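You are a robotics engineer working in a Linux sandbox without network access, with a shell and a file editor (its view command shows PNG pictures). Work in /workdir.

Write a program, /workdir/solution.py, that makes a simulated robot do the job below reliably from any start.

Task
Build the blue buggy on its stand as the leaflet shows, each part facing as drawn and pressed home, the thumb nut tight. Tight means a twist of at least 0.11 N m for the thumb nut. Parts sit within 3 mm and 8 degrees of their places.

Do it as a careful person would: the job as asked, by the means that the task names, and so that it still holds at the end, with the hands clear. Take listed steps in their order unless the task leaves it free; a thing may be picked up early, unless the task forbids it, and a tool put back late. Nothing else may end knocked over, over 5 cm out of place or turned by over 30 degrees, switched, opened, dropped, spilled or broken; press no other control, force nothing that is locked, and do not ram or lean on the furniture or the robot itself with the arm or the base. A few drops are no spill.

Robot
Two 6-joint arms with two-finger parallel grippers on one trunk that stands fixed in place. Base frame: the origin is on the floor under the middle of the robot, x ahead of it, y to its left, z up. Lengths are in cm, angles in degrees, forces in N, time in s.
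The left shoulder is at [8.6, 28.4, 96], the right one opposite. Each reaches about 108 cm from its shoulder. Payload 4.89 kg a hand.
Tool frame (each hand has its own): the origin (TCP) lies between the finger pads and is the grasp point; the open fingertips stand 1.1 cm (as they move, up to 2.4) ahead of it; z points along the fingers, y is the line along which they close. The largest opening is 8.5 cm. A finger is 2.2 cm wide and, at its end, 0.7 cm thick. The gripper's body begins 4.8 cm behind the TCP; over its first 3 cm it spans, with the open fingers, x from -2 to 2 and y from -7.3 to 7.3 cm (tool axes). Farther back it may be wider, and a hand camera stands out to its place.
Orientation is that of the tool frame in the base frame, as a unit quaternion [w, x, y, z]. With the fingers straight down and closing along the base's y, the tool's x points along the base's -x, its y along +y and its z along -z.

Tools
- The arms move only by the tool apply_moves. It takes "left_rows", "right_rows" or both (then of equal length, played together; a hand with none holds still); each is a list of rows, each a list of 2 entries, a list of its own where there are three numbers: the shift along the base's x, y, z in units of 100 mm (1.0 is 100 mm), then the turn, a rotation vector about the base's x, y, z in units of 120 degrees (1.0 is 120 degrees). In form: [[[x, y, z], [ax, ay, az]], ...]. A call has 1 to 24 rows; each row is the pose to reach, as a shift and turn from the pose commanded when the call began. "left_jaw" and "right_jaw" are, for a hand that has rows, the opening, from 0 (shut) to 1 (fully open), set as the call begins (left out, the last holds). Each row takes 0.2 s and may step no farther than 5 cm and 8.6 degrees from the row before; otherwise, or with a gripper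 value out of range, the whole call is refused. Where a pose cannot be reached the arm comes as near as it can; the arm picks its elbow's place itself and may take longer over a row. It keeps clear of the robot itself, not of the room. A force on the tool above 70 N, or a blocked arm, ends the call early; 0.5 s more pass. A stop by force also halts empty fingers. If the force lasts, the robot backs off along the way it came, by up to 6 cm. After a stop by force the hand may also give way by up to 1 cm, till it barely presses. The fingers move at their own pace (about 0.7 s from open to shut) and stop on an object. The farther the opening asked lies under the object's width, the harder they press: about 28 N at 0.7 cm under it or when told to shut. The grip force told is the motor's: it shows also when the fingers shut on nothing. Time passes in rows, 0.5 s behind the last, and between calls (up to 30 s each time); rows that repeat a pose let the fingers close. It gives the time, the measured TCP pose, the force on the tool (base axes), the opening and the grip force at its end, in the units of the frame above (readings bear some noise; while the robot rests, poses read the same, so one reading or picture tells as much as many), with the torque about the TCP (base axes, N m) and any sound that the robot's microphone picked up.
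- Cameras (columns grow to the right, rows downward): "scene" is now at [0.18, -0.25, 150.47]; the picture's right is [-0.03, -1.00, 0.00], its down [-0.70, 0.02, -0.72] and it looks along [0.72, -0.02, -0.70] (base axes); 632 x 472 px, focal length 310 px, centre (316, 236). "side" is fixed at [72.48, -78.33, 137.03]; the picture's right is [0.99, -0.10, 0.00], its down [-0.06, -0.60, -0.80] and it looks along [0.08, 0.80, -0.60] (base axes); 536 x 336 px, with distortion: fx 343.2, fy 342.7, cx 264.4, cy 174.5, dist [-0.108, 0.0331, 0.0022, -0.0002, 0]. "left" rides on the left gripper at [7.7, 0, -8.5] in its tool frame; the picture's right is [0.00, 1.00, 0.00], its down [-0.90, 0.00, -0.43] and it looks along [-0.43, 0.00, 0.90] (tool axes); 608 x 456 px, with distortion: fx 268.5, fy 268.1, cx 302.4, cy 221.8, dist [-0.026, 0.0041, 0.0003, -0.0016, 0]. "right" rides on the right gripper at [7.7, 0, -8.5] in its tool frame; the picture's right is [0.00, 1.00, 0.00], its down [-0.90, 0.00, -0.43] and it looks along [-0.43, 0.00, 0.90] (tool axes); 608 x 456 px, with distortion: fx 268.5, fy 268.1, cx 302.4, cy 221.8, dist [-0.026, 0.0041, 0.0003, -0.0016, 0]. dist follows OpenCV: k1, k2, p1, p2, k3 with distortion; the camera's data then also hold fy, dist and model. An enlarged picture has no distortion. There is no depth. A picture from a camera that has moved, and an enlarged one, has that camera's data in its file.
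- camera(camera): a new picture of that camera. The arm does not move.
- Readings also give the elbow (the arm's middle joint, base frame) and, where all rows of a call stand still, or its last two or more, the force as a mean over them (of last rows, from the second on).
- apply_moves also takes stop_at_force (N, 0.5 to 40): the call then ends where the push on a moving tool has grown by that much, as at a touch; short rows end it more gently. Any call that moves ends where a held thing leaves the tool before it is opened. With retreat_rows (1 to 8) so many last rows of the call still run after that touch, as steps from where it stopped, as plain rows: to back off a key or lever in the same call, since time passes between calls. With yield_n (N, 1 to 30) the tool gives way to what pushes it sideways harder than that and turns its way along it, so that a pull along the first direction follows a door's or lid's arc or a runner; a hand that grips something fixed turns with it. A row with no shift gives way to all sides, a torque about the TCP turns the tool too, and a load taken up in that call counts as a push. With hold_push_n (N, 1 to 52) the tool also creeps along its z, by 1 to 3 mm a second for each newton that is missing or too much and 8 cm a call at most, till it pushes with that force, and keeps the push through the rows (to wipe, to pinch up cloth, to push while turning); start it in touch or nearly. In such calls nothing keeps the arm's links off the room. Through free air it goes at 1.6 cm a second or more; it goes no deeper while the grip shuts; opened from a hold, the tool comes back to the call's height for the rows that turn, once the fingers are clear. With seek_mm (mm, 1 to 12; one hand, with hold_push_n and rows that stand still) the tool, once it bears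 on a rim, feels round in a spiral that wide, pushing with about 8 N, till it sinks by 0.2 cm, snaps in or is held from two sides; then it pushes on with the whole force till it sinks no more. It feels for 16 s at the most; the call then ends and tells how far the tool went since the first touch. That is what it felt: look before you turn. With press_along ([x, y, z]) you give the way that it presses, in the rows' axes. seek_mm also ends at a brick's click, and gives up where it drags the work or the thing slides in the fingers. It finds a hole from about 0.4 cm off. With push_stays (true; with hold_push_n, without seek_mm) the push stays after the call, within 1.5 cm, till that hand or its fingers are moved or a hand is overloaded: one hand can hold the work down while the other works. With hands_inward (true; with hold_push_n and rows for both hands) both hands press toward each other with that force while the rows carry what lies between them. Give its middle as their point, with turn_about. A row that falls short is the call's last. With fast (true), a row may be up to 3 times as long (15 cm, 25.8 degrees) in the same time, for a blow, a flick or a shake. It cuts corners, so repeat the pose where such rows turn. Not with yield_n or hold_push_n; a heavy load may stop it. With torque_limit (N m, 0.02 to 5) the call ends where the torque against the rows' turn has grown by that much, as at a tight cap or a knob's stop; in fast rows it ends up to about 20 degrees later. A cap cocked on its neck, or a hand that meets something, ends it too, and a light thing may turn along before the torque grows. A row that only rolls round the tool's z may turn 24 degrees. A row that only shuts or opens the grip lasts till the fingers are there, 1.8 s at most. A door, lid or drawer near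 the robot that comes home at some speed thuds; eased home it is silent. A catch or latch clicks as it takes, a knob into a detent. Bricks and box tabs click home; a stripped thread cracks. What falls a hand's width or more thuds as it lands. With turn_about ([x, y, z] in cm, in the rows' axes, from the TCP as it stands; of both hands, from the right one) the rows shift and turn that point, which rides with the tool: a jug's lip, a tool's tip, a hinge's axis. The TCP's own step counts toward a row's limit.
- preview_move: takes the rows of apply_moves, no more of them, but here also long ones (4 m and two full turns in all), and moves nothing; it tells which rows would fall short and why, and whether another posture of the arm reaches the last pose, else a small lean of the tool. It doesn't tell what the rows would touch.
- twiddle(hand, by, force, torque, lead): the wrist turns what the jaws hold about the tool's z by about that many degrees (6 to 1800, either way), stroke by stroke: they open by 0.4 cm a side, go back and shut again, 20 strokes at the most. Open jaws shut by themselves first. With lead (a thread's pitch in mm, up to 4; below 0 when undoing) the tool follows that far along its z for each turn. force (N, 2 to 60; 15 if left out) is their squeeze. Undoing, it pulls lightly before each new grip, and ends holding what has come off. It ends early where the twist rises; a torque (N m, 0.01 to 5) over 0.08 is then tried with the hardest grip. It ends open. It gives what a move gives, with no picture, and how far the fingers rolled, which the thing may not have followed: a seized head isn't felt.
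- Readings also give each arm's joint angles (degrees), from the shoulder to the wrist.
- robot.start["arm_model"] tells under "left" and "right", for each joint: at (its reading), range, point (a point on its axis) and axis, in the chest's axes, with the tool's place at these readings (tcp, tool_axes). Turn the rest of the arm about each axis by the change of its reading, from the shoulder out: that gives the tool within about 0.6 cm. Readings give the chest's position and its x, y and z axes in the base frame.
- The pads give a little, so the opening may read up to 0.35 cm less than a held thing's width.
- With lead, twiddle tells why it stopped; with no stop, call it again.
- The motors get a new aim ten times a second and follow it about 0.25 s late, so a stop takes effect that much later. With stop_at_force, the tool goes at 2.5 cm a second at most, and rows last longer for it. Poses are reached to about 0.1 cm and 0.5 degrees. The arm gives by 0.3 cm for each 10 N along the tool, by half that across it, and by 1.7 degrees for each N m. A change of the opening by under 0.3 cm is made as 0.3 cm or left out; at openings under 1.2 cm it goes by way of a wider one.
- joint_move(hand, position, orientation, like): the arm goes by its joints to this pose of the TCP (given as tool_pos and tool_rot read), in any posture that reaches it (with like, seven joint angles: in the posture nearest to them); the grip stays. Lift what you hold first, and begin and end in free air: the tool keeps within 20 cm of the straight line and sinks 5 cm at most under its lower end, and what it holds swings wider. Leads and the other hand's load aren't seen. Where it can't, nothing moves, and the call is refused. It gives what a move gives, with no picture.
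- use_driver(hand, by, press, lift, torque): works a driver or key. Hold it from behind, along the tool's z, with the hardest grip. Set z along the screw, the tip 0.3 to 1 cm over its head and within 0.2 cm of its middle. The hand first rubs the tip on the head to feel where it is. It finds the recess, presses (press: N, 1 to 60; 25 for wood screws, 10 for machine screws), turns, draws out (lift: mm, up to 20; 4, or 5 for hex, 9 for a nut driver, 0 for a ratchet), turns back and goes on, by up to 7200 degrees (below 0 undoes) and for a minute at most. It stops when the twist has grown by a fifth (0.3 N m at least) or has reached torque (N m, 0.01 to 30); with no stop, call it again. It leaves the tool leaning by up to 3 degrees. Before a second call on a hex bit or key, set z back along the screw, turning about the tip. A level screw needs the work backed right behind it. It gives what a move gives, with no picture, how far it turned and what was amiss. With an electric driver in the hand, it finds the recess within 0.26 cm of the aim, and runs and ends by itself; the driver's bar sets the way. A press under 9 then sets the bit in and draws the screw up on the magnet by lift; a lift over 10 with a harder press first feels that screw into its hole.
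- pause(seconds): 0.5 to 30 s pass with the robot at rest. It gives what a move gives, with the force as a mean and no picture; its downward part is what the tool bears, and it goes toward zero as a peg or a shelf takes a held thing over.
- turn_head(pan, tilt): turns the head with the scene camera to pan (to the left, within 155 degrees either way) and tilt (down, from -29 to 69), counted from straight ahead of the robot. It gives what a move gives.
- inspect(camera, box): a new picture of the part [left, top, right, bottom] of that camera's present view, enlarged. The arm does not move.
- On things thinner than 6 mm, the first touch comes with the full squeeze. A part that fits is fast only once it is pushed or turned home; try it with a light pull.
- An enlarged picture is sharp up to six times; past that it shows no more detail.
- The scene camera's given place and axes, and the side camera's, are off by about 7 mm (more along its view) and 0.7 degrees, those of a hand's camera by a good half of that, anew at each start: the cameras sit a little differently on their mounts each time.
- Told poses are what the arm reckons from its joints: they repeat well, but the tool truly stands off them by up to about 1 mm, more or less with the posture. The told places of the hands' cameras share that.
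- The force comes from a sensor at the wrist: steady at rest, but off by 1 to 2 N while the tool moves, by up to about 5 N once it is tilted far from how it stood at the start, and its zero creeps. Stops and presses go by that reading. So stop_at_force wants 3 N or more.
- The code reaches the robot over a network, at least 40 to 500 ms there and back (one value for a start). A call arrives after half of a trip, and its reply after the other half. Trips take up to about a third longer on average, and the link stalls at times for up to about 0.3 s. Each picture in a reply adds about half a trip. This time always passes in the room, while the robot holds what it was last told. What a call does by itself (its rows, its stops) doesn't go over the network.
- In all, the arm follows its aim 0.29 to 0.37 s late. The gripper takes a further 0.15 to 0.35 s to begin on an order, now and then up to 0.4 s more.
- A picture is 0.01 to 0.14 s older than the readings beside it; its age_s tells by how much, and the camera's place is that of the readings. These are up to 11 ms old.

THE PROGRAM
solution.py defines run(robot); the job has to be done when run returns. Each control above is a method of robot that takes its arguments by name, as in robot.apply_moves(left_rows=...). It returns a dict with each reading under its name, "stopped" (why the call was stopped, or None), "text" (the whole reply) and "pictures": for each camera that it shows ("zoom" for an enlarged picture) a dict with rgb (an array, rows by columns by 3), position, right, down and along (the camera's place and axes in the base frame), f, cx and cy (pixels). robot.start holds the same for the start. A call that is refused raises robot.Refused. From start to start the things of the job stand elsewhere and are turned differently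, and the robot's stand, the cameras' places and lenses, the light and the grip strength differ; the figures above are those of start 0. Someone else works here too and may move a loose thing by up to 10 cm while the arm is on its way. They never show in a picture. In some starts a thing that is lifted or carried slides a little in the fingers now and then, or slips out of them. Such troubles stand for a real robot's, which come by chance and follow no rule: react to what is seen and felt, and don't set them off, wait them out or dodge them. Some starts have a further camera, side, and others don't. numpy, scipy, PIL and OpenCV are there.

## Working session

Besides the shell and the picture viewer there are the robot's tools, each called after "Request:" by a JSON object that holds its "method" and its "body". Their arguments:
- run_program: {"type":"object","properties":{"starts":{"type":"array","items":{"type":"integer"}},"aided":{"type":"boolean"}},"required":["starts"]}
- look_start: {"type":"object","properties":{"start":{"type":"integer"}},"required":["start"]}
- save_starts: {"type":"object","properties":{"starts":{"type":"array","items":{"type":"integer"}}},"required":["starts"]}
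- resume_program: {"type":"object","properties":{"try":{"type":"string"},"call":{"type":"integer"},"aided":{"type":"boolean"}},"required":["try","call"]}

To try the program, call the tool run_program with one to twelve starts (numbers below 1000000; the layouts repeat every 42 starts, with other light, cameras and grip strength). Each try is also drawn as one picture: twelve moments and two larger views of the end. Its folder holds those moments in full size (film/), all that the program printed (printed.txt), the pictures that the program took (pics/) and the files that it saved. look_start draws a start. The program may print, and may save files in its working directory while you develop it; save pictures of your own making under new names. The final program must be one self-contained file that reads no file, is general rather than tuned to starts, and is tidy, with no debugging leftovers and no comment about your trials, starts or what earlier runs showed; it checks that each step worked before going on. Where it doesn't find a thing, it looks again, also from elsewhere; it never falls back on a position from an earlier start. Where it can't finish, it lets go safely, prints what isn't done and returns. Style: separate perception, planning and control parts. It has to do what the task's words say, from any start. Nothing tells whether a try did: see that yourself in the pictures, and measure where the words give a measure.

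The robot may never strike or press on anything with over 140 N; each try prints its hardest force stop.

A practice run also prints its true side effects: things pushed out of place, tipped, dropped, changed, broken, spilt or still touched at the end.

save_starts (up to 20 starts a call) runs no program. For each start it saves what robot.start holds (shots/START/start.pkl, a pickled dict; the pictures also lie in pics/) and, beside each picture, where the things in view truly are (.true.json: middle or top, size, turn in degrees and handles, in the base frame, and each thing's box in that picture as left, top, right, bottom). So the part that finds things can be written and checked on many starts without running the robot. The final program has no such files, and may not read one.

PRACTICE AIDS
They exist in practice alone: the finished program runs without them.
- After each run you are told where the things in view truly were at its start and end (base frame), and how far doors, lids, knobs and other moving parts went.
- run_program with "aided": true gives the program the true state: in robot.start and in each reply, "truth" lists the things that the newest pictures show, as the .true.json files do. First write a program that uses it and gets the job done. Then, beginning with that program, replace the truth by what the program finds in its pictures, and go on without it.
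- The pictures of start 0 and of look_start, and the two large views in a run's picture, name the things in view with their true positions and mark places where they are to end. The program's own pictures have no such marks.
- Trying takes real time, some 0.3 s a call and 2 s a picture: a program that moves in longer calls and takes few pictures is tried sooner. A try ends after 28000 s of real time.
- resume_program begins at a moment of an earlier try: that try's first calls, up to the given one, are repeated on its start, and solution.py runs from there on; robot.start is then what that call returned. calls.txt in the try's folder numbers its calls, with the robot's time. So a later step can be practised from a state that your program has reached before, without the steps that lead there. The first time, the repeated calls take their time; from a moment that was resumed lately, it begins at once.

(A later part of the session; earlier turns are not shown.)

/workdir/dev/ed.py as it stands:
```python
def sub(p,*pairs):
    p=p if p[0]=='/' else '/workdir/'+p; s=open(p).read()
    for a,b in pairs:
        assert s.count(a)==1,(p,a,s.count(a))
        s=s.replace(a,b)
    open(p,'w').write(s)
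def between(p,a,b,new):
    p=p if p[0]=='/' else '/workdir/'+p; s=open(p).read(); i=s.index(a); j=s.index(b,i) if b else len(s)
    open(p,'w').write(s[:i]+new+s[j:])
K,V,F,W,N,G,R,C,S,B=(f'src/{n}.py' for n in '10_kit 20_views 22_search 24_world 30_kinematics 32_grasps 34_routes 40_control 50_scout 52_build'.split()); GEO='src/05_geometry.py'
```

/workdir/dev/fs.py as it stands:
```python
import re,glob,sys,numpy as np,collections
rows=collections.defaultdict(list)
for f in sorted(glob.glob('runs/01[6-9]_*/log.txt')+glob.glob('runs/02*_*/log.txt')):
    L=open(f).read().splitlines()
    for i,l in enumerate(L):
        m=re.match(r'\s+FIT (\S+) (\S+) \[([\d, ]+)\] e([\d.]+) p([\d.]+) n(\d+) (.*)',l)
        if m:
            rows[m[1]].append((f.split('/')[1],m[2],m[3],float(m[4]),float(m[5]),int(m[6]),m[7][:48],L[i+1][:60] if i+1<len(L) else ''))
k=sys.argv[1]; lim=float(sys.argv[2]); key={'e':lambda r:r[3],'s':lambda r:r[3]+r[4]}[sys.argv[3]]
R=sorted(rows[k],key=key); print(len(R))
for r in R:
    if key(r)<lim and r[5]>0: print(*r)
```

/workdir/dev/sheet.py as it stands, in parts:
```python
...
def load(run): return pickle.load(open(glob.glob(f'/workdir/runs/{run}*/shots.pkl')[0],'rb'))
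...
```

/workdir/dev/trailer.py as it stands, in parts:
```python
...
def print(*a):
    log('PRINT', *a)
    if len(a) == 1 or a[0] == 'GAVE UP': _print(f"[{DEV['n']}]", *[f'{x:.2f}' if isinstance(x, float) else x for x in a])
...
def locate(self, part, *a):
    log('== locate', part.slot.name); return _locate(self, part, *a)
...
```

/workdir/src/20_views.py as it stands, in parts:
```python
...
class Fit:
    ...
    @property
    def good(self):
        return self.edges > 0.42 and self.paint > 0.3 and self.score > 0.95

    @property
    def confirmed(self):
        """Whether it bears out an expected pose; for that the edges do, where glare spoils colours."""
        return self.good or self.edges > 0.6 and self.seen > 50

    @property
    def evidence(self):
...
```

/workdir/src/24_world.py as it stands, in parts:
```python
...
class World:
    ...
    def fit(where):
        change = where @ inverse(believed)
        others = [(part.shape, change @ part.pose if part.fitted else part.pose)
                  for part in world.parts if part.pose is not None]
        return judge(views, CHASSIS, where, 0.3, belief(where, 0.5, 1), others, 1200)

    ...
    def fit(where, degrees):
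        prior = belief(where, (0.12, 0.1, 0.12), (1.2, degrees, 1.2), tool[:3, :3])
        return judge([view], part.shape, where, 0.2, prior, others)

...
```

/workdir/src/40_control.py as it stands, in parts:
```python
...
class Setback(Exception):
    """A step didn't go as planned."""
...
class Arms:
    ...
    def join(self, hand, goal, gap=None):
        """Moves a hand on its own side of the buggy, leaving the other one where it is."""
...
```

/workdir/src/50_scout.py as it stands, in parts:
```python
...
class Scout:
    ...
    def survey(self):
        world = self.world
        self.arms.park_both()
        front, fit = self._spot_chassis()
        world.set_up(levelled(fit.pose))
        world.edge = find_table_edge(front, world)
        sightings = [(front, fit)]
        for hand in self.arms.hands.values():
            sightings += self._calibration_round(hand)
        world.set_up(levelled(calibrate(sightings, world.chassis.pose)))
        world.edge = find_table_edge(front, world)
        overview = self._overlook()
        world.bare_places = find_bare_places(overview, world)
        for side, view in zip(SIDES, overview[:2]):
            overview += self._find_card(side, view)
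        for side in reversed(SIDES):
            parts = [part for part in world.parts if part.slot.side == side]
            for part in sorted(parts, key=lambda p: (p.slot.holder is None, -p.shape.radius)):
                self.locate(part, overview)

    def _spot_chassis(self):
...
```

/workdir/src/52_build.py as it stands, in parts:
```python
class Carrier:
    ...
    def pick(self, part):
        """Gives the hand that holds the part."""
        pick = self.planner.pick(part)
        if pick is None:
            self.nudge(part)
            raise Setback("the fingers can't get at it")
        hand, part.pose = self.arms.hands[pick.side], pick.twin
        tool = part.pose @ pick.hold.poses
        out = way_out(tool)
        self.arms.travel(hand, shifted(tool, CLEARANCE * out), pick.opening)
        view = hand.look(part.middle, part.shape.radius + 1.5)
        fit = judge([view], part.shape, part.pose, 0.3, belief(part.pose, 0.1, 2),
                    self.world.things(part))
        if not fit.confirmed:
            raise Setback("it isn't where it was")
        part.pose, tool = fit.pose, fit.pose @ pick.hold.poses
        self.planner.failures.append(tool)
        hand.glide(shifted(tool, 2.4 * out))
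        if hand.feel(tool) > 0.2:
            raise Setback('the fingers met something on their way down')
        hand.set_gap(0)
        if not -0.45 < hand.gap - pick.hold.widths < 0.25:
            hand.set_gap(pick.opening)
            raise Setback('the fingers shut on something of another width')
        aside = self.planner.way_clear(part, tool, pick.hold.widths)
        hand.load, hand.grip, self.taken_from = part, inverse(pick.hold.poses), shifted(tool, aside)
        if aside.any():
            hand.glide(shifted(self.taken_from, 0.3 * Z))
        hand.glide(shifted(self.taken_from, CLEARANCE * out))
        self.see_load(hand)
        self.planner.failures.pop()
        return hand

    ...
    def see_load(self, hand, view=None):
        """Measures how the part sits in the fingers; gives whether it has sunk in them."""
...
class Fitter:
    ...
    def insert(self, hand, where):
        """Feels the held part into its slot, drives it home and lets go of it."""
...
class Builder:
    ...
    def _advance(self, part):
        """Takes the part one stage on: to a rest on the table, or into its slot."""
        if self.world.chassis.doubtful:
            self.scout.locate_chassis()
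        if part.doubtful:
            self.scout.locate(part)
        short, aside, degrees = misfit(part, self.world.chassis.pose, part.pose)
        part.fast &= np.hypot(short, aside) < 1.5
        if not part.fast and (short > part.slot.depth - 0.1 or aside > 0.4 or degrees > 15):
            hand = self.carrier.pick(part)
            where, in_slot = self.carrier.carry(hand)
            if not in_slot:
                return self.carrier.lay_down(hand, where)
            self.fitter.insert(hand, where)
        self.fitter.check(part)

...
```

```bash
cd /workdir; grep -c "PICK .* None" runs/019_*/log.txt runs/02*/log.txt; grep "^PRINT" runs/019_*/log.txt runs/02*/log.txt | grep ": [a-z]* [a-z]" | sed 's/.*PRINT //' | sed 's/^[a-z ]*: //' | sort | uniq -c | sort -rn | head -20; python3 dev/fs.py _check 0.62 e | cut -c1-130 | tail -40; python3 dev/fs.py find_in_hand 0.6 e | cut -c1-160
```

```text
runs/019_start10/log.txt:0
runs/019_start11/log.txt:4
runs/019_start12/log.txt:0
runs/019_start13/log.txt:0
runs/019_start14/log.txt:0
runs/019_start2/log.txt:0
runs/019_start4/log.txt:0
runs/019_start5/log.txt:0
runs/019_start6/log.txt:0
runs/019_start9/log.txt:0
runs/020_start15/log.txt:1
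runs/020_start16/log.txt:0
runs/020_start17/log.txt:0
runs/020_start18/log.txt:0
runs/020_start19/log.txt:1
runs/020_start20/log.txt:0
runs/020_start21/log.txt:0
runs/020_start22/log.txt:13
runs/020_start23/log.txt:0
runs/020_start24/log.txt:2
runs/020_start25/log.txt:0
runs/020_start9/log.txt:0
     99 the left arm has no way to go
     28 it isn't where it was
     21 the fingers can't get at it
      4 it has slipped out of the fingers
      1 the fingers shut on something of another width
      1 it sits badly in the fingers
      1 it doesn't show in the fingers
      1 While clearing the hands: the left arm has no way to go.
      1 Stopped: the right lamp isn't to be found.
      1 Not done: right wheel, left wheel, driver shield, battery pack, receiver, distance sensor, right lamp, left lamp.
      1 Not done: right motor, left motor, motor clamp, thumb nut, right wheel, left wheel, controller, driver shield, battery pack, receiver, distance sensor, right lamp, left lamp.
      1 Not done: right lamp.
      1 Not done: distance sensor.
020_start16 wheel 654, 657 0.6 0.85 800 [ 83.2  -11.31  79.79] up [-0.37 -0.   -0.93] [-    MISFIT right wheel [-0.04  0.04  0.25]
020_start24 wheel 274, 276 0.6 0.83 729 [83.31  6.21 79.75] up [-0.34 -0.01  0.94] [-0.0    FIT _check wheel [274, 276] e0.60 p0.8
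020_start24 wheel 274, 276 0.6 0.84 732 [83.31  6.21 79.75] up [-0.33 -0.01  0.95] [-0.0    MISFIT left wheel [-0.04  0.07  0.57] 
020_start24 wheel 667, 670 0.6 0.88 722 [83.33 -6.24 79.83] up [-0.01  0.01  1.  ] [ 0.1    FIT _check wheel [667, 670] e0.60 p0.8
020_start24 wheel 667, 670 0.6 0.88 722 [83.33 -6.24 79.83] up [-0.01  0.    1.  ] [-0.0    MISFIT right wheel [-0.02  0.07  0.5 ]
020_start25 wheel 633, 635 0.6 0.84 721 [83.4  -6.28 79.79] up [ 0.04 -0.    1.  ] [-0.1    FIT _check wheel [633, 635] e0.60 p0.8
020_start25 wheel 633, 635 0.6 0.85 720 [83.4  -6.28 79.79] up [ 0.06 -0.01  1.  ] [ 0.0    MISFIT right wheel [-0.05  0.03  0.45]
017_start3 wheel 257, 260 0.61 0.72 706 [ 83.37 -11.28  79.94] up [0.03 0.   1.  ] [-0.0    MISFIT right wheel [-0.06  0.06  0.34]
017_start5 wheel 425, 428 0.61 0.62 723 [88.53 -6.49 79.44] up [-0.54  0.2   0.82] [-0.     FIT _check wheel [425, 428] e0.36 p0.6
017_start6 wheel 263, 266 0.61 0.69 800 [83.44 -1.3  79.83] up [-0.03  0.04 -1.  ] [-0.0    FIT _check wheel [263, 266] e0.68 p0.7
017_start8 lamp 1010, 1013 0.61 0.53 450 [69.86 -3.76 80.43] up [0.01 0.01 1.  ] [-0.1  -    MISFIT right lamp [0.2  0.16 0.86] [-
018_start0 motor 155, 158 0.61 0.78 545 [81.23  4.35 80.03] up [-0.07 -0.03 -1.  ] [-0.     FIT _check motor [155, 158] e0.57 p0.7
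018_start0 wheel 247, 250 0.61 0.73 767 [83.3  -6.41 79.83] up [ 0.01 -0.01  1.  ] [-0.1    FIT _check wheel [247, 250] e0.61 p0.7
018_start0 wheel 247, 250 0.61 0.73 768 [83.3  -6.41 79.83] up [ 0.01 -0.01  1.  ] [-0.0    MISFIT right wheel [-0.04  0.05  0.66]
018_start1 wheel 262, 264 0.61 0.72 753 [83.45  6.21 79.87] up [-0.33 -0.01  0.94] [ 0.     FIT _check wheel [262, 264] e0.61 p0.7
018_start1 wheel 262, 264 0.61 0.72 754 [83.45  6.21 79.87] up [-0.33 -0.01  0.94] [ 0.0    MISFIT left wheel [-0.05  0.06  0.48] 
018_start11 wheel 326, 328 0.61 0.68 628 [88.78 -0.49 79.85] up [-0.36 -0.   -0.93] [ 0.0    FIT _check wheel [326, 328] e0.61 p0.
018_start11 wheel 326, 328 0.61 0.68 629 [88.78 -0.49 79.85] up [-0.36 -0.   -0.93] [-0.0    MISFIT right wheel [-0.02  0.06  1.02
018_start5 shield 530, 533 0.61 0.42 800 [80.49  0.37 80.15] up [0.01 0.   1.  ] [ 0.25 -    FIT _check shield [530, 533] e0.65 p0
019_start10 wheel 248, 250 0.61 0.82 716 [88.48 -1.26 79.77] up [ 0.36 -0.    0.93] [ 0.0    FIT _check wheel [248, 250] e0.61 p0.
019_start10 wheel 248, 250 0.61 0.82 717 [88.48 -1.26 79.77] up [ 0.36 -0.    0.93] [ 0.0    MISFIT right wheel [-0.04  0.08  0.54
019_start11 shield 639, 642 0.61 0.58 747 [79.74  5.15 81.05] up [0.   0.02 1.  ] [-0.05      MISFIT driver shield [0.06 0.06 1.1 
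019_start13 wheel 283, 285 0.61 0.83 752 [88.44 11.22 79.75] up [ 0.36 -0.01 -0.93] [-0.     FIT _check wheel [283, 285] e0.61 p0.
019_start13 wheel 283, 285 0.61 0.83 752 [88.44 11.22 79.76] up [ 0.36 -0.01 -0.93] [ 0.0    MISFIT left wheel [-0.04  0.07  0.52]
019_start4 wheel 237, 240 0.61 0.88 728 [ 83.21 -11.34  79.74] up [0.01 0.   1.  ] [-0.0    MISFIT right wheel [-0.05  0.07  0.49]
020_start15 wheel 239, 242 0.61 0.87 719 [ 83.31 -11.25  79.86] up [-0. -0.  1.] [-0.04 -    FIT _check wheel [239, 242] e0.61 p0.
020_start15 wheel 239, 242 0.61 0.87 718 [ 83.31 -11.25  79.86] up [-0. -0.  1.] [-0.03      MISFIT right wheel [-0.05  0.05  0.42
020_start16 wheel 281, 283 0.61 0.85 729 [83.35  1.2  79.7 ] up [-0.36 -0.01  0.93] [-0.1    FIT _check wheel [281, 283] e0.61 p0.
020_start16 wheel 281, 283 0.61 0.85 729 [83.35  1.2  79.7 ] up [-0.36 -0.01  0.93] [ 0.0    MISFIT left wheel [-0.03  0.05  0.58]
020_start16 wheel 659, 662 0.61 0.83 723 [83.26  1.11 79.81] up [-0.38  0.    0.93] [-0.0    FIT _check wheel [659, 662] e0.61 p0.
020_start16 wheel 659, 662 0.61 0.83 723 [83.26  1.11 79.81] up [-0.37  0.    0.93] [-0.0    MISFIT left wheel [-0.02  0.06  0.36]
020_start19 wheel 230, 233 0.61 0.87 721 [83.29 -6.28 79.74] up [ 0.01 -0.01  1.  ] [-0.1    FIT _check wheel [230, 233] e0.61 p0.
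020_start19 wheel 230, 233 0.61 0.87 721 [83.29 -6.28 79.74] up [ 0.01 -0.01  1.  ] [-0.0    MISFIT right wheel [-0.05  0.04  0.56
020_start19 wheel 591, 594 0.61 0.84 724 [83.47 -6.26 79.73] up [-0. -0.  1.] [ 0.18  0.0    FIT _check wheel [591, 594] e0.61 p0.
020_start19 wheel 591, 594 0.61 0.83 723 [83.47 -6.26 79.73] up [ 0.01 -0.    1.  ] [ 0.0    MISFIT right wheel [-0.03  0.07  0.61
020_start22 wheel 264, 266 0.61 0.73 646 [88.41  1.14 79.67] up [ 0.33  0.01 -0.94] [-0.0    FIT _check wheel [264, 266] e0.64 p0.
020_start25 wheel 234, 237 0.61 0.88 729 [83.5  -6.33 79.85] up [0.02 0.   1.  ] [ 0.09 -    FIT _check wheel [234, 237] e0.61 p0.
020_start25 wheel 234, 237 0.61 0.88 730 [83.5  -6.33 79.85] up [0.02 0.   1.  ] [ 0.05      MISFIT right wheel [-0.07  0.07  0.34
020_start9 lamp 492, 495 0.61 0.54 412 [69.79  6.19 80.28] up [0.02 0.07 1.  ] [ 0.03 -    FIT _check lamp [492, 495] e0.61 p0.55 
020_start9 lamp 492, 495 0.61 0.55 421 [69.79  6.18 80.28] up [0.02 0.04 1.  ] [-0.01 -    MISFIT right lamp [-0.    0.09  2.79] [
2151
018_start1 lamp 521 0.0 0.23 95 [70.17 -5.81 79.76] up [ 0.   -0.65  0.76] [  0.    MISFIT right lamp [-1.44  0.89  0.76] [ 0.32 -0.82 -1.44 
016_start4 pack 499 0.24 0.15 180 [ 70.23 -23.62  79.52] up [-0.    0.02  1.  ] [  PRINT battery pack: it doesn't show in the fingers
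018_start2 lamp 944 0.41 0.06 143 [74.92  9.64 80.94] up [ 0. -0.  1.] [-0.01 -0.0 PRINT left lamp: it doesn't show in the fingers
018_start5 sensor 1054 0.43 0.25 294 [75.16 -0.22 80.04] up [-0.45  0.    0.89] [-0.0    MISFIT distance sensor [-0.94  0.38  1.48] [ 0.38 -0.06 -
018_start7 wheel 305 0.44 0.56 378 [83.99  6.57 79.58] up [ 0.33  0.22 -0.92] [  0.    MISFIT left wheel [ 0.41  0.68 13.18] [  0.6    0.41  -0.
019_start13 lamp 520 0.45 0.25 333 [84.69 38.85 76.81] up [-1. -0.  0.] [-0.01 -0.0 PRINT left lamp: it doesn't show in the fingers
018_start11 wheel 788 0.46 0.68 291 [89.1  11.56 80.01] up [-0.34  0.19  0.92] [ -0.    MISFIT left wheel [ 0.29  0.15 11.88] [  0.05   0.29   0.
018_start0 wheel 293 0.47 0.75 346 [84.47  6.57 80.17] up [-0.33  0.1   0.94] [-0.0    MISFIT left wheel [0.35 1.08 6.24] [ 1.05  0.35  0.26 -5.
018_start2 wheel 236 0.51 0.57 392 [88.81 -1.66 79.96] up [ 0.33 -0.01  0.94] [-0.0    MISFIT right wheel [0.45 0.49 0.41] [ 0.49 -0.45  0.04 -0
018_start5 wheel 265 0.51 0.59 387 [88.37 -6.48 79.61] up [ 0.33 -0.01  0.94] [ 0.     MISFIT right wheel [0.18 0.24 1.17] [ 0.02 -0.18 -0.24 -0
018_start2 wheel 226 0.52 0.58 391 [88.35 -3.28 79.88] up [0.34 0.02 0.94] [-0.01 -    FIT _line_up chassis [226] e0.78 p0.52 n218 [83.31  5.03 
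018_start2 wheel 222 0.53 0.59 381 [88.35 -3.27 79.89] up [0.34 0.01 0.94] [ 0.01 - #223 673.6 apply_moves {'left_rows': 13, 'left_jaw': 0.0} ->
018_start7 wheel 367 0.53 0.71 332 [83.98  7.81 79.68] up [-0.02  0.01 -1.  ] [-0.     FIT _line_up chassis [367] e0.57 p0.51 n142 [78.64 -0.52 
018_start11 wheel 529 0.54 0.71 294 [88.55 11.94 80.15] up [ 0.35  0.09 -0.93] [-0.0    MISFIT left wheel [0.12 0.34 5.24] [-0.09  0.12  0.33 -5.
018_start2 wheel 279 0.54 0.61 377 [89.85 -6.95 79.62] up [ 0.    0.99 -0.15] [ 0.0    PLACE slot=False [ 77.99 -13.93  77.47] up [-0.  0. -1.] 
018_start5 wheel 249 0.54 0.57 386 [88.37 -8.4  79.85] up [ 0.34 -0.    0.94] [-0.     FIT _line_up chassis [249] e0.79 p0.43 n183 [83.36 -0.12 
018_start7 wheel 349 0.54 0.71 333 [83.67  7.96 79.8 ] up [-0.    0.01 -1.  ] [-0.     FIT _line_up chassis [349] e0.72 p0.56 n131 [78.52 -0.24 
018_start7 wheel 355 0.54 0.7 339 [83.79  7.98 79.86] up [ 0.01  0.   -1.  ] [-0.     FIT _line_up chassis [355] e0.73 p0.56 n140 [78.48 -0.3  
018_start7 wheel 361 0.54 0.71 325 [83.69  7.82 79.71] up [-0.02  0.01 -1.  ] [ 0.     FIT _line_up chassis [361] e0.61 p0.54 n142 [78.58 -0.42 
017_start2 wheel 256 0.55 0.55 386 [88.58 11.99 79.82] up [ 0.34 -0.01 -0.94] [ 0.     MISFIT left wheel [0.65 0.18 0.57] [0.17 0.65 0.06 0.47 0
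018_start2 wheel 530 0.55 0.59 379 [90.5  -1.94 78.68] up [-0.    1.   -0.01] [ 0.0    PLACE slot=False [ 77.99 -13.93  77.47] up [0. 0. 1.] til
018_start5 wheel 255 0.55 0.59 386 [88.33 -8.34 79.87] up [ 0.35 -0.    0.94] [ 0.     FIT _line_up chassis [255] e0.79 p0.48 n185 [83.34 -0.07 
018_start5 wheel 301 0.55 0.61 378 [ 89.67 -10.85  79.25] up [ 0.    1.   -0.02] [-    PLACE slot=False [ 83.79 -39.07  76.84] up [0. 0. 1.] til
018_start0 wheel 271 0.56 0.76 391 [83.31  8.17 79.81] up [-0.34 -0.    0.94] [ 0.     FIT _line_up chassis [271] e0.69 p0.53 n151 [78.3  -0.01 
018_start0 wheel 277 0.56 0.77 391 [83.32  8.22 79.95] up [-0.35  0.01  0.94] [ 0.     FIT _line_up chassis [277] e0.71 p0.47 n157 [78.26 -0.11 
018_start0 wheel 283 0.56 0.78 391 [83.4   8.22 79.74] up [-0.34  0.    0.94] [ 0.0    FIT _line_up chassis [283] e0.49 p0.38 n163 [78.4  -0.   
018_start11 wheel 248 0.56 0.64 300 [88.71 -1.49 79.54] up [ 0.01  0.02 -1.  ] [ 0.0    MISFIT right wheel [0.2  0.44 1.47] [ 0.31 -0.2  -0.31  1
018_start2 wheel 362 0.56 0.69 391 [88.58 -6.28 79.52] up [-0.05  0.99 -0.14] [ 0.0    PLACE slot=False [ 78.99 -12.94  77.47] up [-0.  0. -1.] 
018_start2 wheel 445 0.56 0.51 385 [ 79.   -12.96  79.47] up [-0.  0. -1.] [ 0.03   #446 1333.4 apply_moves {'right_rows': 2} -> [77.61, -13.37,
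018_start2 wheel 478 0.56 0.67 390 [89.27 -1.66 79.86] up [-0.32 -0.   -0.95] [-0.     FIT _line_up chassis [478] e0.65 p0.52 n176 [83.74  6.17 
018_start5 wheel 332 0.56 0.67 392 [88.97 -7.92 79.83] up [-0.34 -0.   -0.94] [ 0.     FIT _line_up chassis [332] e0.71 p0.63 n177 [83.73  0.27 
018_start7 wheel 345 0.56 0.71 336 [83.69  7.96 79.8 ] up [-0.    0.01 -1.  ] [-0.  #346 953.3 apply_moves {'right_rows': 13, 'right_jaw': 0.0} 
019_start6 lamp 550 0.56 0.29 187 [89.81 -4.08 78.08] up [-0.37 -0.92  0.12] [-0.0    PLACE slot=True [69.7   1.11 80.91] up [-0. -0.  1.] tilt
017_start5 wheel 465 0.57 0.76 390 [89.54 14.15 80.92] up [ 0. -0.  1.] [ 0.04 -0.0    PLACE slot=True [88.42  6.19 79.85] up [-0.34  0.    0.94
018_start2 wheel 284 0.57 0.55 378 [ 77.97 -13.92  79.46] up [ 0.  0. -1.] [-0.01   #285 861.6 apply_moves {'right_rows': 2} -> [76.66, -13.95, 
018_start2 wheel 393 0.57 0.68 392 [88.82 -2.73 79.86] up [-0.34 -0.   -0.94] [ 0.0    FIT _line_up chassis [393] e0.74 p0.60 n167 [83.57  5.34 
018_start2 wheel 399 0.57 0.69 392 [88.72 -2.71 79.89] up [-0.33  0.   -0.94] [ 0.     FIT _line_up chassis [399] e0.66 p0.51 n177 [83.6   5.49 
018_start2 wheel 440 0.57 0.72 381 [90.51 -4.7  79.25] up [-0.07  0.98 -0.2 ] [ 0.0    PLACE slot=False [ 78.99 -12.93  77.47] up [-0.  0. -1.] 
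018_start2 wheel 535 0.57 0.55 379 [ 77.99 -13.93  79.44] up [-0.  0.  1.] [ 0.     #536 1599.8 apply_moves {'right_rows': 2} -> [76.61, -14.76,
018_start2 wheel 574 0.57 0.66 392 [90.78  1.34 79.98] up [-0.33  0.   -0.94] [ 0.     FIT _line_up chassis [574] e0.67 p0.60 n175 [84.02  8.16 
018_start2 wheel 580 0.57 0.65 392 [90.5   1.27 80.01] up [-0.33  0.   -0.94] [ 0.     FIT _line_up chassis [580] e0.57 p0.48 n179 [84.03  8.24 
018_start5 wheel 245 0.57 0.58 377 [88.39 -8.38 79.86] up [ 0.34 -0.    0.94] [ 0.0 #246 640.4 apply_moves {'left_rows': 14, 'left_jaw': 0.0} ->
018_start5 wheel 342 0.57 0.76 257 [89.02 -5.97 80.12] up [-0.34 -0.03 -0.94] [ 0.0    MISFIT right wheel [0.14 0.27 2.26] [ 0.11 -0.14  0.25 -1
018_start7 wheel 283 0.57 0.54 384 [83.31  8.28 79.86] up [ 0.35  0.   -0.94] [-0.     FIT _line_up chassis [283] e0.82 p0.55 n128 [78.33 -0.04 
018_start7 wheel 289 0.57 0.54 384 [83.35  8.24 79.96] up [ 0.34  0.   -0.94] [ 0.     FIT _line_up chassis [289] e0.81 p0.51 n128 [78.31 -0.07 
018_start7 wheel 295 0.57 0.55 384 [83.59  8.17 79.87] up [ 0.34  0.   -0.94] [ 0.     FIT _line_up chassis [295] e0.77 p0.49 n126 [78.37 -0.07 
017_start2 wheel 249 0.58 0.55 385 [88.28 13.37 79.75] up [ 0.34  0.   -0.94] [-0.     FIT _line_up chassis [249] e0.80 p0.48 n136 [83.4   5.11 
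018_start0 wheel 261 0.58 0.75 391 [85.38 15.4  80.83] up [-0.   -0.01  1.  ] [-0.0    PLACE slot=True [83.32  6.13 79.83] up [-0.34  0.    0.94
018_start0 wheel 267 0.58 0.78 391 [83.32  8.14 79.8 ] up [-0.34 -0.    0.94] [ 0.  #268 716.7 apply_moves {'right_rows': 13, 'right_jaw': 0.0} 
018_start11 wheel 829 0.58 0.5 376 [81.77 41.16 78.88] up [ 0. -0. -1.] [ 0.01  0.0 #830 2130.4 apply_moves {'left_rows': 2} -> [81.02, 40.3, 78
018_start2 wheel 216 0.58 0.55 378 [ 89.84 -10.42  80.74] up [-0.34  0.01  0.94] [     PLACE slot=True [88.29 -1.2  79.88] up [0.34 0.   0.94] t
018_start2 wheel 317 0.58 0.68 386 [88.39 -3.03 79.93] up [ 0.33 -0.    0.94] [ 0.     FIT _line_up chassis [317] e0.43 p0.39 n169 [83.38  5.23 
018_start2 wheel 367 0.58 0.53 391 [ 78.98 -12.93  79.43] up [ 0. -0. -1.] [ 0.02   #368 1104.2 apply_moves {'right_rows': 2} -> [77.51, -12.57,
018_start2 wheel 472 0.58 0.69 392 [89.36 -1.72 79.85] up [-0.34 -0.   -0.94] [ 0.     FIT _line_up chassis [472] e0.74 p0.63 n169 [83.73  6.07 
018_start2 wheel 562 0.58 0.66 392 [90.8   1.23 79.87] up [-0.34  0.   -0.94] [ 0.0    FIT _line_up chassis [562] e0.73 p0.65 n171 [83.96  8.05 
018_start2 wheel 568 0.58 0.67 392 [90.71  1.27 80.13] up [-0.32  0.   -0.95] [ 0.     FIT _line_up chassis [568] e0.73 p0.60 n171 [83.99  8.09 
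018_start2 wheel 582 0.58 0.66 390 [90.82  1.41 79.9 ] up [-0.34  0.   -0.94] [ 0.     FIT _line_up chassis [582] e0.60 p0.48 n177 [84.02  8.26 
018_start3 wheel 248 0.58 0.76 394 [84.69  9.94 80.89] up [-0. -0. -1.] [ 0.   -0.0    PLACE slot=True [83.36  1.22 79.83] up [ 0.34  0.   -0.94
018_start5 wheel 306 0.58 0.59 379 [ 83.8  -39.1   78.87] up [-0.   -0.01  1.  ] [  #307 803.4 apply_moves {'right_rows': 2} -> [82.18, -38.68, 
018_start7 wheel 279 0.58 0.55 385 [83.3   8.27 79.87] up [ 0.35  0.   -0.94] [-0.  #280 762.1 apply_moves {'right_rows': 13, 'right_jaw': 0.0} 
017_start2 wheel 245 0.59 0.56 383 [88.3  13.33 79.74] up [ 0.34  0.   -0.94] [-0.  #246 701.3 apply_moves {'right_rows': 15, 'right_jaw': 0.0} 
017_start3 wheel 270 0.59 0.76 393 [84.67  9.91 80.89] up [-0.   -0.01 -1.  ] [-0.0    PLACE slot=True [83.36  1.19 79.92] up [ 0.34  0.   -0.94
018_start11 wheel 234 0.59 0.66 389 [88.23 -3.23 79.88] up [ 0.  0. -1.] [ 0.01  0.  #235 663.9 apply_moves {'left_rows': 13, 'left_jaw': 0.0} ->
018_start11 wheel 238 0.59 0.6 389 [88.26 -3.18 79.85] up [ 0.  0. -1.] [-0.    0.     FIT _line_up chassis [238] e0.74 p0.56 n227 [83.41  4.97 
018_start2 wheel 311 0.59 0.66 391 [88.29 -3.22 80.01] up [0.34 0.01 0.94] [-0.        FIT _line_up chassis [311] e0.67 p0.53 n175 [83.38  5.15 
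018_start2 wheel 389 0.59 0.72 392 [88.81 -2.69 79.87] up [-0.34 -0.   -0.94] [ 0.  #390 1167.7 apply_moves {'left_rows': 14, 'left_jaw': 0.0} -
018_start2 wheel 484 0.59 0.7 390 [89.39 -1.59 80.01] up [-0.32  0.   -0.95] [ 0.     FIT _line_up chassis [484] e0.45 p0.39 n179 [83.85  6.24 
018_start2 wheel 558 0.59 0.73 392 [90.78  1.22 79.93] up [-0.34 -0.   -0.94] [ 0.0 #559 1663.2 apply_moves {'left_rows': 13, 'left_jaw': 0.0} -
018_start5 wheel 239 0.59 0.57 379 [ 91.19 -15.64  80.84] up [-0.    0.01  1.  ] [     PLACE slot=True [88.39 -6.31 79.84] up [ 0.34 -0.    0.94
018_start5 wheel 328 0.59 0.74 392 [88.96 -7.86 79.84] up [-0.34 -0.   -0.94] [ 0.0 #329 857.9 apply_moves {'left_rows': 14, 'left_jaw': 0.0} ->
020_start16 lamp 593 0.59 0.06 190 [67.43  5.24 78.47] up [ 0.01 -0.96 -0.29] [ 0.0    PLACE slot=False [ 74.28 -20.03  75.4 ] up [ 0. -1.  0.] 
```

```bash
cd /workdir; python3 - <<'E'
import json,glob
for n in range(28):
    f=sorted(glob.glob(f'shots/{n}/pics/*scene*.true.json'))
    if not f: print(n,'none'); continue
    d=json.load(open(f[0]))
    T=d if isinstance(d,list) else d.get('things',d)
    if n==0: print(str(T)[:600])
    out=[]
    for t in T:
        nm=t.get('name'); p=t.get('middle') or t.get('top')
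        if any(k in nm for k in('lamp','sensor','receiver','nut','shield','battery','chassis')): out.append(f"{nm.split()[-1][:4]}({p[0]:.0f},{p[1]:.0f})")
    print(n,' '.join(out))
E
```

```text
[{'name': 'gear motor', 'centre': [85.5, 25.8, 75.7], 'size': [2.2, 6.4, 3.2], 'yaw': 174.0, 'tilt': 90, 'foot_top_z': [74.6, 76.8], 'box': [231, 213, 241, 228]}, {'name': 'gear motor', 'centre': [85.9, -25.9, 75.7], 'size': [2.2, 6.4, 3.2], 'yaw': 2.0, 'tilt': 90, 'foot_top_z': [74.6, 76.8], 'box': [372, 211, 381, 227]}, {'name': 'motor clamp', 'centre': [70.4, 23.7, 75.8], 'size': [9.4, 2.0, 0.8], 'yaw': -91.0, 'tilt': 0, 'foot_top_z': [75.4, 76.2], 'box': [218, 248, 248, 254]}, {'name': 'buggy wheel', 'centre': [85.4, 15.4, 77.4], 'size': [5.6, 5.6, 2.2], 'yaw': 4.0, 'tilt': 90, 'foot_top_zTraceback (most recent call last):
  File "<stdin>", line 11, in <module>
TypeError: 'NoneType' object is not subscriptable
```

```bash
cd /workdir; python3 - <<'E'
import json,glob
for n in range(28):
    f=sorted(glob.glob(f'shots/{n}/pics/*scene*.true.json'))
    d=json.load(open(f[0])); out=[]
    for t in d:
        nm=t.get('name'); p=t['centre']
        if any(k in nm for k in('lamp','sensor','receiver','nut','shield','battery','chassis')) and 'clamp' not in nm and (p[0]>90 or p[0]<66 or abs(p[1])>42 or 'chassis' in nm): out.append(f"{nm.split()[-1][:4]}({p[0]:.0f},{p[1]:.0f})")
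    print(n,' '.join(out))
E
cat dev/r12.py; cat src/30_kinematics.py | sed -n 1,152p
```

```text
from env import *
V,F=looks('019_start11'); ims=[]
for n,m in ((548,540),(558,558),(569,569),(579,579)):
    v=V[n]; st=state_at('019_start11',m)['state']; w,pl=planner_of(st); p=w.parts[12]
    if n!=548: p.pose=[T for ns,s,l,T in F if n in ns and l=='find_near'][0]
    plan=pl.nudge(p); im=overlay(v,[(p.shape,p.pose),(CARDS['left'],w.cards['left'].pose)])
    a,b=v.project(np.array([p.middle,p.middle+plan[2]])).astype(int); cv2.arrowedLine(im,tuple(a),tuple(b),(255,0,0),2); ims.append(cv2.resize(im,(608,456))); print(plan[2],tilt(plan[1]))
Image.fromarray(np.vstack([np.hstack(ims[i:i+2]) for i in (0,2)])).save('/workdir/v.png')


# ======================================================================================
# Planning
# ======================================================================================

def cone(axis, a, b, value, sign):
    """The angle about the axis that brings the dot product of a and b to the value."""
    fixed = (a @ axis) * (b @ axis)
    along, across = dot(a, b) - fixed, dot(np.cross(axis, a), b)
    ratio = (value - fixed) / np.hypot(along, across)
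    opening = np.arccos(np.where(abs(ratio) <= 1, ratio, np.nan))
    return np.degrees(np.arctan2(across, along) + sign * opening)


class Kinematics:
    """One six-joint arm with three parallel axes, kept in the posture that it starts in."""

    def __init__(self, model, chest):
        joints = np.flatnonzero(norm(np.array(model['axis'])) > 0.5)
        self.start, self.limits = (np.array(model[k])[joints] for k in ('at', 'range'))
        self.points = apply(chest, np.array(model['point'])[joints])
        self.axes = unit(np.array(model['axis'])[joints]) @ chest[:3, :3].T
        self.tool = chest @ pose(model['tcp'], squared(model['tool_axes']))
        self.wrist = self.points[5] + self.axes[5] * ((self.points[4] - self.points[5]) @ self.axes[5])
        self.posture = min(itertools.product(BOTH, repeat=3), key=lambda signs: np.nan_to_num(
            norm(self.solve(self.tool[None], signs)[0] - self.start), nan=np.inf))

    def forward(self, joints):
        """The tool's poses, and a point on each joint, for rows of joint angles."""
        chain, points = np.eye(4)[None].repeat(len(joints), 0), []
        for point, axis, change in zip(self.points, self.axes, (joints - self.start).T):
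            points.append(apply(chain, point[None])[:, 0])
            rot = turn(axis, change)
            chain = chain @ pose(point - rot @ point, rot)
        return chain @ self.tool, np.stack(points, 1)

    def solve(self, tools, posture=None):
        """Joint angles for a stack of tool poses; NaN where a pose is out of reach."""
        shoulder, flip, elbow = posture or self.posture
        points, axes, hinge = self.points, self.axes, self.axes[1]
        change = tools @ inverse(self.tool)
        wrist = apply(change, self.wrist[None])[:, 0] - points[0]
        pan = cone(axes[0], hinge, wrist, hinge @ (self.wrist - points[0]), shoulder)
        back = turn(axes[0], -pan)
        rest = back @ change[:, :3, :3]
        bend = cone(axes[4], axes[5], hinge, rest @ axes[5] @ hinge, flip)
        roll = swing(axes[5], hinge @ rest, hinge @ turn(axes[4], bend))
        pitch = rest @ turn(axes[5], -roll) @ turn(axes[4], -bend)
        flat = np.eye(3) - np.outer(hinge, hinge)
        span = (rotate(back, wrist) + points[0] - pitch @ (self.wrist - points[3]) - points[1]) @ flat
        upper, fore = (points[2] - points[1]) @ flat, (points[3] - points[2]) @ flat
        fold = cone(axes[2], fore, upper, (dot(span, span) - upper @ upper - fore @ fore) / 2, elbow)
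        lift = swing(hinge, upper + turn(axes[2], fold) @ fore, span)
        nod = (swing(hinge, axes[4], pitch @ axes[4]) - lift - fold * (axes[2] @ hinge)) \
            * (axes[3] @ hinge)
        middle = self.limits.mean(1)
        joints = (self.start + np.c_[pan, lift, fold, nod, bend, roll] - middle + 180) % 360
        joints += middle - 180
        joints[~np.all((joints >= self.limits[:, 0]) & (joints <= self.limits[:, 1]), 1)] = np.nan
        return joints

    def strain(self, joints):
        """A cost that grows toward the arm's limits and its singular postures."""
        spare = np.minimum(joints - self.limits[:, 0], self.limits[:, 1] - joints).min(1)
        spare = np.minimum.reduce([spare - 4, joints[:, 2] - 12, 72 - abs(abs(joints[:, 4]) - 90)])
        ease = np.exp(-np.fmax(spare, 0) / 8)
        return np.where(spare > 0, 2 * ease + 8 * ease ** 4, np.inf)


class Relief:
    """The height of everything on the table, grown by several margins."""

    CELL, MARGINS = 0.1, (0.08, 0.2, 0.35, 0.6, 1.2)

    def __init__(self, world, *but):
        self.corner = np.array([world.edge - 12, world.chassis.pose[1, 3] - 64])
        self.wall = world.stand.pose[1, 3] + ROOM_TO_WALL
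        heights = np.full((680, 1280), world.level, np.float32)
        heights[:int(11 / self.CELL)] = 0
        for shape, where in world.things(*but):
            for solid, planes in zip(shape.solids, shape.solid_planes):
                self._raise(heights, apply(where, solid.corners), planes @ inverse(where), solid)
        self.grown = [self._grow(heights, margin / self.CELL) + margin for margin in self.MARGINS]
        self.roof = self._grow(self.grown[-1][::10, ::10].copy(), 5)

    @staticmethod
    def _grow(heights, cells):
        size = 2 * round(cells) + 1
        return cv2.dilate(heights, cv2.getStructuringElement(cv2.MORPH_ELLIPSE, (size, size)))

    def _raise(self, heights, corners, planes, solid):
        """Draws one convex solid."""
        low, high = (np.clip((end[:2] - self.corner) / self.CELL, 0, heights.shape).astype(int)
                     for end in (corners.min(0) - solid.rounding, corners.max(0) + solid.rounding + 0.1))
        window = heights[low[0]:high[0], low[1]:high[1]]
        centres = self.corner + (grid(*map(np.arange, low, high)) + 0.5) * self.CELL
        slopes = np.where(abs(planes[:, 2]) < 1e-4, 1e-4, planes[:, 2])
        levels = -(centres @ planes[:, :2].T + planes[:, 3] - 0.02) / slopes
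        top, bottom = levels[:, slopes > 0].min(1), levels[:, slopes < 0].max(1)
        np.maximum(window, np.where(top >= bottom, top, 0).reshape(window.shape), out=window)

    def _above(self, heights, points, cell):
        cells = ((points[..., :2] - self.corner) / cell).astype(np.int32)
        cells = np.clip(cells, 0, np.array(heights.shape, np.int32) - 1)
        return points[..., 2] > heights[cells[..., 0], cells[..., 1]]

    def sunk(self, points, level=0):
        """For each set of points, the share of them that lies within a margin of things."""
        return 1 - self._above(self.grown[level], points, self.CELL).mean(-1)

    def room(self, poses, points, least=0):
        """For each pose, how many of the margins the points that it carries keep."""
        kept = np.zeros(len(poses), int)
        for start in range(0, len(poses), 300):
            clear = np.arange(start, min(start + 300, len(poses)))
            placed = apply(poses[clear].astype(np.float32), points.astype(np.float32))
            for level in range(least, len(self.grown)):
                above = self._above(self.grown[level], placed, self.CELL).all(1)
                clear, placed = clear[above], placed[above]
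                kept[clear] = level + 1
        return kept

    def admits(self, arm, joints):
        """For rows of joint angles, whether the arm stays off the wall and above everything."""
        points = arm.forward(np.nan_to_num(joints))[1]
        return np.all(points[..., 1] < self.wall - ARM_RADIUS, axis=1) & \
            self._above(self.roof, points[:, 3:] - WRIST_RADIUS * Z, 10 * self.CELL).all(1)


def hull_points(solids, spacing):
    """Points along the solids' edges and over their faces."""
    points = []
    for solid in solids:
        for triangle in solid.corners[ConvexHull(solid.corners).simplices]:
            count = int(norm(triangle - np.roll(triangle, 1, 0)).max() / spacing * 2) + 1
            shares = grid(*[np.arange(count + 1) / count] * 2)
            shares = shares[shares.sum(1) < 1.001]
            points.append(np.c_[shares, 1 - shares.sum(1)] @ triangle)
    points = np.concatenate([solid.corners for solid in solids] + points)
    first = np.unique(np.rint(points / spacing), axis=0, return_index=True)[1]
    return np.concatenate([solid.corners for solid in solids] + [points[first]])


@lru_cache(256)
def gripper_points(gap, sweep):
    """Points on the fingers, and on the rest of the hand, as it opens from a gap by a sweep."""
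    return hull_points(finger_solids(gap, sweep), 0.4), hull_points(hand_solids(gap + sweep), 1.3)


def all_gripper_points(gap):
    return np.concatenate(gripper_points(round(float(gap), 1), 0))Traceback (most recent call last):
  File "<stdin>", line 6, in <module>
AttributeError: 'str' object has no attribute 'get'
```

```bash
cd /workdir; cat > dev/tr.py <<'E'
import json,glob
def truth(n):
    f=sorted(glob.glob(f'/workdir/shots/{n}/pics/*scene*.true.json'))
    d=json.load(open(f[0]))
    if isinstance(d,dict): d=next(v for v in d.values() if isinstance(v,list))
    return d
if __name__=='__main__':
  for n in range(28):
    out=[]
    for t in truth(n):
        nm=t.get('name'); p=t.get('centre')
        if p and any(k in nm for k in('lamp','sensor','receiver','nut','shield','battery','chassis')) and 'clamp' not in nm and (p[0]>90 or p[0]<66 or abs(p[1])>42 or 'chassis' in nm): out.append(f"{nm.split()[-1][:4]}({p[0]:.0f},{p[1]:.0f})")
    print(n,' '.join(out))
E
python3 dev/tr.py
```

```text
0 chas(78,0) card(78,20)
1 lamp(91,12) lamp(66,-13) chas(78,0) card(79,20)
2 pack(97,-16) card(82,24)
3 lamp(64,17) nut(91,-15) rece(91,-38) chas(78,-5)
4 rece(66,-35) card(78,15) chas(78,-5)
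5 lamp(94,19) chas(83,0)
6 lamp(64,22) lamp(91,-5) card(78,25) chas(78,5)
7 rece(92,-25) chas(78,0)
8 chas(78,0) card(80,20)
9 lamp(90,40) lamp(92,-10) card(80,31) chas(78,10)
10 lamp(91,36) nut(94,-4) shie(100,-20) card(84,24)
11 nut(94,-14) pack(94,-5) rece(92,-27) card(81,26) chas(83,5)
12 chas(78,0) card(80,21)
13 lamp(96,17) shie(101,-18) card(83,24) chas(83,5)
14 nut(90,-9) chas(78,0)
15 card(79,15) chas(78,-5)
16 shie(96,-28) card(80,14) chas(78,-5)
17 shie(95,-19) card(78,30) chas(78,10)
18 lamp(92,-20) rece(91,-33) chas(78,0) card(80,21)
19 lamp(93,15) card(80,21) chas(78,0)
20 card(80,14) chas(78,-5)
21 rece(91,-33) chas(78,0)
22 lamp(97,20) pack(91,-16) rece(97,-37) card(84,15)
23 lamp(92,-16) card(79,20) chas(78,0)
24 chas(78,0)
25 lamp(66,-15) pack(92,-11) shie(91,-32) rece(92,-25)
26 lamp(97,35) pack(92,-16) rece(99,-25) card(84,26) chas(83,5)
27 lamp(66,9) shie(96,-25) chas(78,0) card(76,18)
```

```bash
cd /workdir; python3 - <<'E'
import sys; sys.path.insert(0,'dev')
from ed import *
sub(V,('''    def good(self):
        return self.edges > 0.42 and self.paint > 0.3 and self.score > 0.95
''','''    def good(self):
        """Whether edges and colours agree; in shade or glare, many edges make up for the colours."""
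        return self.edges > 0.42 and self.paint > 0.3 and self.score > 0.95 or \\
            self.edges > 0.52 and self.paint > 0.15 and self.seen > 400

    @property
    def hidden(self):
        return self.seen < 50
'''),('''        """Whether it bears out an expected pose; for that the edges do, where glare spoils colours."""
        return self.good or self.edges > 0.6 and self.seen > 50
''','''        """Whether it bears out an expected pose; for that the edges do."""
        return self.good or self.edges > 0.5 and not self.hidden
'''))
sub(B,('''        """Gives the hand that holds the part."""
        pick =''','''        """Gives the hand that holds the part.

        One that the hand's camera can't see from there is taken only if it has just been found.
        """
        pick ='''),
('''        if not fit.confirmed:
            raise Setback("it isn't where it was")
        part.pose, tool = fit.pose, fit.pose @ pick.hold.poses
''','''        if not (part.doubtful if fit.hidden else fit.edges > 0.45):
            raise Setback("it doesn't show where it was")
        if not fit.hidden:
            part.pose, tool = fit.pose, fit.pose @ pick.hold.poses
'''),
('''        self.see_load(hand)
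        self.planner.failures.pop()''','''        if not fit.hidden:
            self.see_load(hand)
        self.planner.failures.pop()'''),
('''        if part.doubtful:
            self.scout.locate(part)''','''        if part.doubtful or part.pose is None:
            self.scout.locate(part)'''))
sub(S,('''                self.locate(part, overview)
''','''                with suppress(Lost):
                    self.locate(part, overview)
'''))
E
cat src/00_head.py; cat dev/trailer.py | head -80
```

```text
"""Builds the blue buggy on its stand.

The file has six parts: geometry, the kit, perception, planning, control and the job.
Lengths are in cm, angles in degrees, forces in N. A pose is a 4 x 4 matrix.
"""
import itertools
from dataclasses import dataclass, field
from functools import lru_cache, partial

import cv2
import numpy as np
from numpy.lib.stride_tricks import sliding_window_view
from scipy import ndimage
from scipy.optimize import least_squares
from scipy.spatial import ConvexHull
from scipy.spatial.transform import Rotation



# ---------------- development trailer ----------------
import pickle, time, traceback, base64, zlib, sys
np.set_printoptions(precision=2, suppress=True, linewidth=200)
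DEV = dict(n=FIRST_CALL, looks=[], builder=None, log=open('log.txt', 'w'), t0=time.time(), truth=None)
def log(*a):
    DEV['log'].write(' '.join(f'{x:.2f}' if isinstance(x, float) else str(x) for x in a) + '\n'); DEV['log'].flush()
_print = print
def print(*a):
    log('PRINT', *a)
    if len(a) == 1 or a[0] == 'GAVE UP': _print(f"[{DEV['n']}]", *[f'{x:.2f}' if isinstance(x, float) else x for x in a])
_call = Link.call
def call(self, control, **k):
    DEV['n'] += 1
    r = _call(self, control, **k)
    if r.get('truth'): DEV['truth'] = r['truth']
    sides = [k['hand']] if 'hand' in k else [x for x in SIDES if x + '_rows' in k]
    opts = {a: (len(b) if a.endswith('rows') else np.round(b, 2).tolist() if not isinstance(b, str) else b) for a, b in k.items()}
    s = f"#{DEV['n']} {r.get('clock')} {control} {opts}"
    for side in sides: s += f" -> {r[side + '_tool_pos']} F{r[side + '_ft_force']} gap {r[side + '_finger_gap']}"
    known = ('clock', 'left_', 'right_', 'chest', 'head pan', 'truth', 'stopped', 'right joints', 'left joints')
    extra = [l for l in r['text'].split('\n') if l.strip() and not l.startswith(known)]
    log(s, 'STOPPED ' + str(r['stopped']) if r['stopped'] else '', ' | '.join(extra)[:600] if control not in ('inspect', 'camera') else '')
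    return r
Link.call = call
def snapshot():
    b = DEV['builder']; w = b.world
    return dict(chassis=w.chassis.pose, stand=w.stand.pose, cards={s: c.pose for s, c in w.cards.items()}, level=w.level, edge=w.edge, bare=w.bare_places,
                parts=[(p.pose, p.fitted, p.doubtful) for p in w.parts], head=(b.scout.head.told, b.scout.head.camera.error, b.scout.head.camera.white),
                hands={s: (h.camera.error, h.camera.white, h.mount) for s, h in b.arms.hands.items()}, start=DEV['start'])
def wrap_look(cls):
    f = cls.look
    def look(self, point, half):
        v = f(self, point, half); v.n = DEV['n']
        DEV['looks'].append(dict(n=v.n, side=getattr(self, 'side', 'scene'), told=v.told, focal=v.focal, centre=v.centre, gap=getattr(self, 'gap', None), tool=getattr(self, 'pose', None),
                                 grip=getattr(self, 'grip', None), load=self.load.slot.name if getattr(self, 'load', None) else None, state=snapshot(), truth=DEV['truth']))
        return v
    cls.look = look
wrap_look(Hand); wrap_look(Head)
FITS = []
_judge = judge
def shape_name(shape):
    return next((s.name.split()[-1] for s in SLOTS if s.kind.shape is shape), 'chassis' if shape is CHASSIS else 'card')
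def note(label, views, shape, fit, before=None):
    FITS.append(([v.n for v in views if hasattr(v, 'n')], shape_name(shape), label, fit.pose))
    d = '' if before is None else twist_between(before, fit.pose) * [1, 1, 1, 57.3, 57.3, 57.3]
    log('   FIT', label, shape_name(shape), FITS[-1][0], f'e{fit.edges:.2f} p{fit.paint:.2f} n{fit.seen}', apply(fit.pose, shape.middle), 'up', fit.pose[2, :3], d)
def judge(views, shape, where, *a, **k):
    fit = _judge(views, shape, where, *a, **k)
    caller = sys._getframe(1)
    if caller.f_code.co_name == '<genexpr>' and 'part' in caller.f_locals: note('_check', views, shape, fit, where)
    if 'self' in caller.f_locals and isinstance(caller.f_locals['self'], (Carrier, Fitter, Scout)): note(caller.f_code.co_name, views, shape, fit, where)
    return fit
def wrap_fit(name, get):
    f = globals()[name]
    def g(*a):
        views, shape, before = get(*a); fit = f(*a); note(name, views, shape, fit, before); return fit
    globals()[name] = g
wrap_fit('find_near', lambda v, p, w: (v, p.shape, p.pose))
wrap_fit('track_chassis', lambda v, w, r: (v, CHASSIS, w.chassis.pose))
wrap_fit('fit_card', lambda v, p, w: (v, p.shape, p.pose))
wrap_fit('find_chassis', lambda v, *a: ([v], CHASSIS, None))
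wrap_fit('find_in_hand', lambda v, p, t, g, o: ([v], p.shape, t @ g))
_misfit = misfit
def misfit(part, chassis, where):
    r = _misfit(part, chassis, where); local = part.kind.nearest_twin(inverse(chassis) @ where, part.slot.place)
    if r[1] < 3: log('   MISFIT', part.slot.name, np.array(r), twist_between(part.slot.place, local) * [1, 1, 1, 57.3, 57.3, 57.3])
    return r
_pick = GraspPlanner.pick
def pick(self, part):
    k = _pick(self, part)
    log('   PICK', part.slot.name, k and f'{k.side} cost {k.cost:.1f} hold {k.hold.costs:.1f} w {k.hold.widths:.2f} open {k.opening:.1f} tilt {tilt(k.twin @ k.hold.poses):.0f} at {k.hold.poses[:3, 3]}'); return k
GraspPlanner.pick = pick
_place = GraspPlanner.place
def place(self, side, part, grip, gap):
    r = _place(self, side, part, grip, gap)
    log('   PLACE', r and f'slot={r[1]} {r[0][:3, 3]} up {r[0][2, :3]} tilt {tilt(r[0] @ inverse(grip)):.0f}'); return r
GraspPlanner.place = place
_locate = Scout.locate
```

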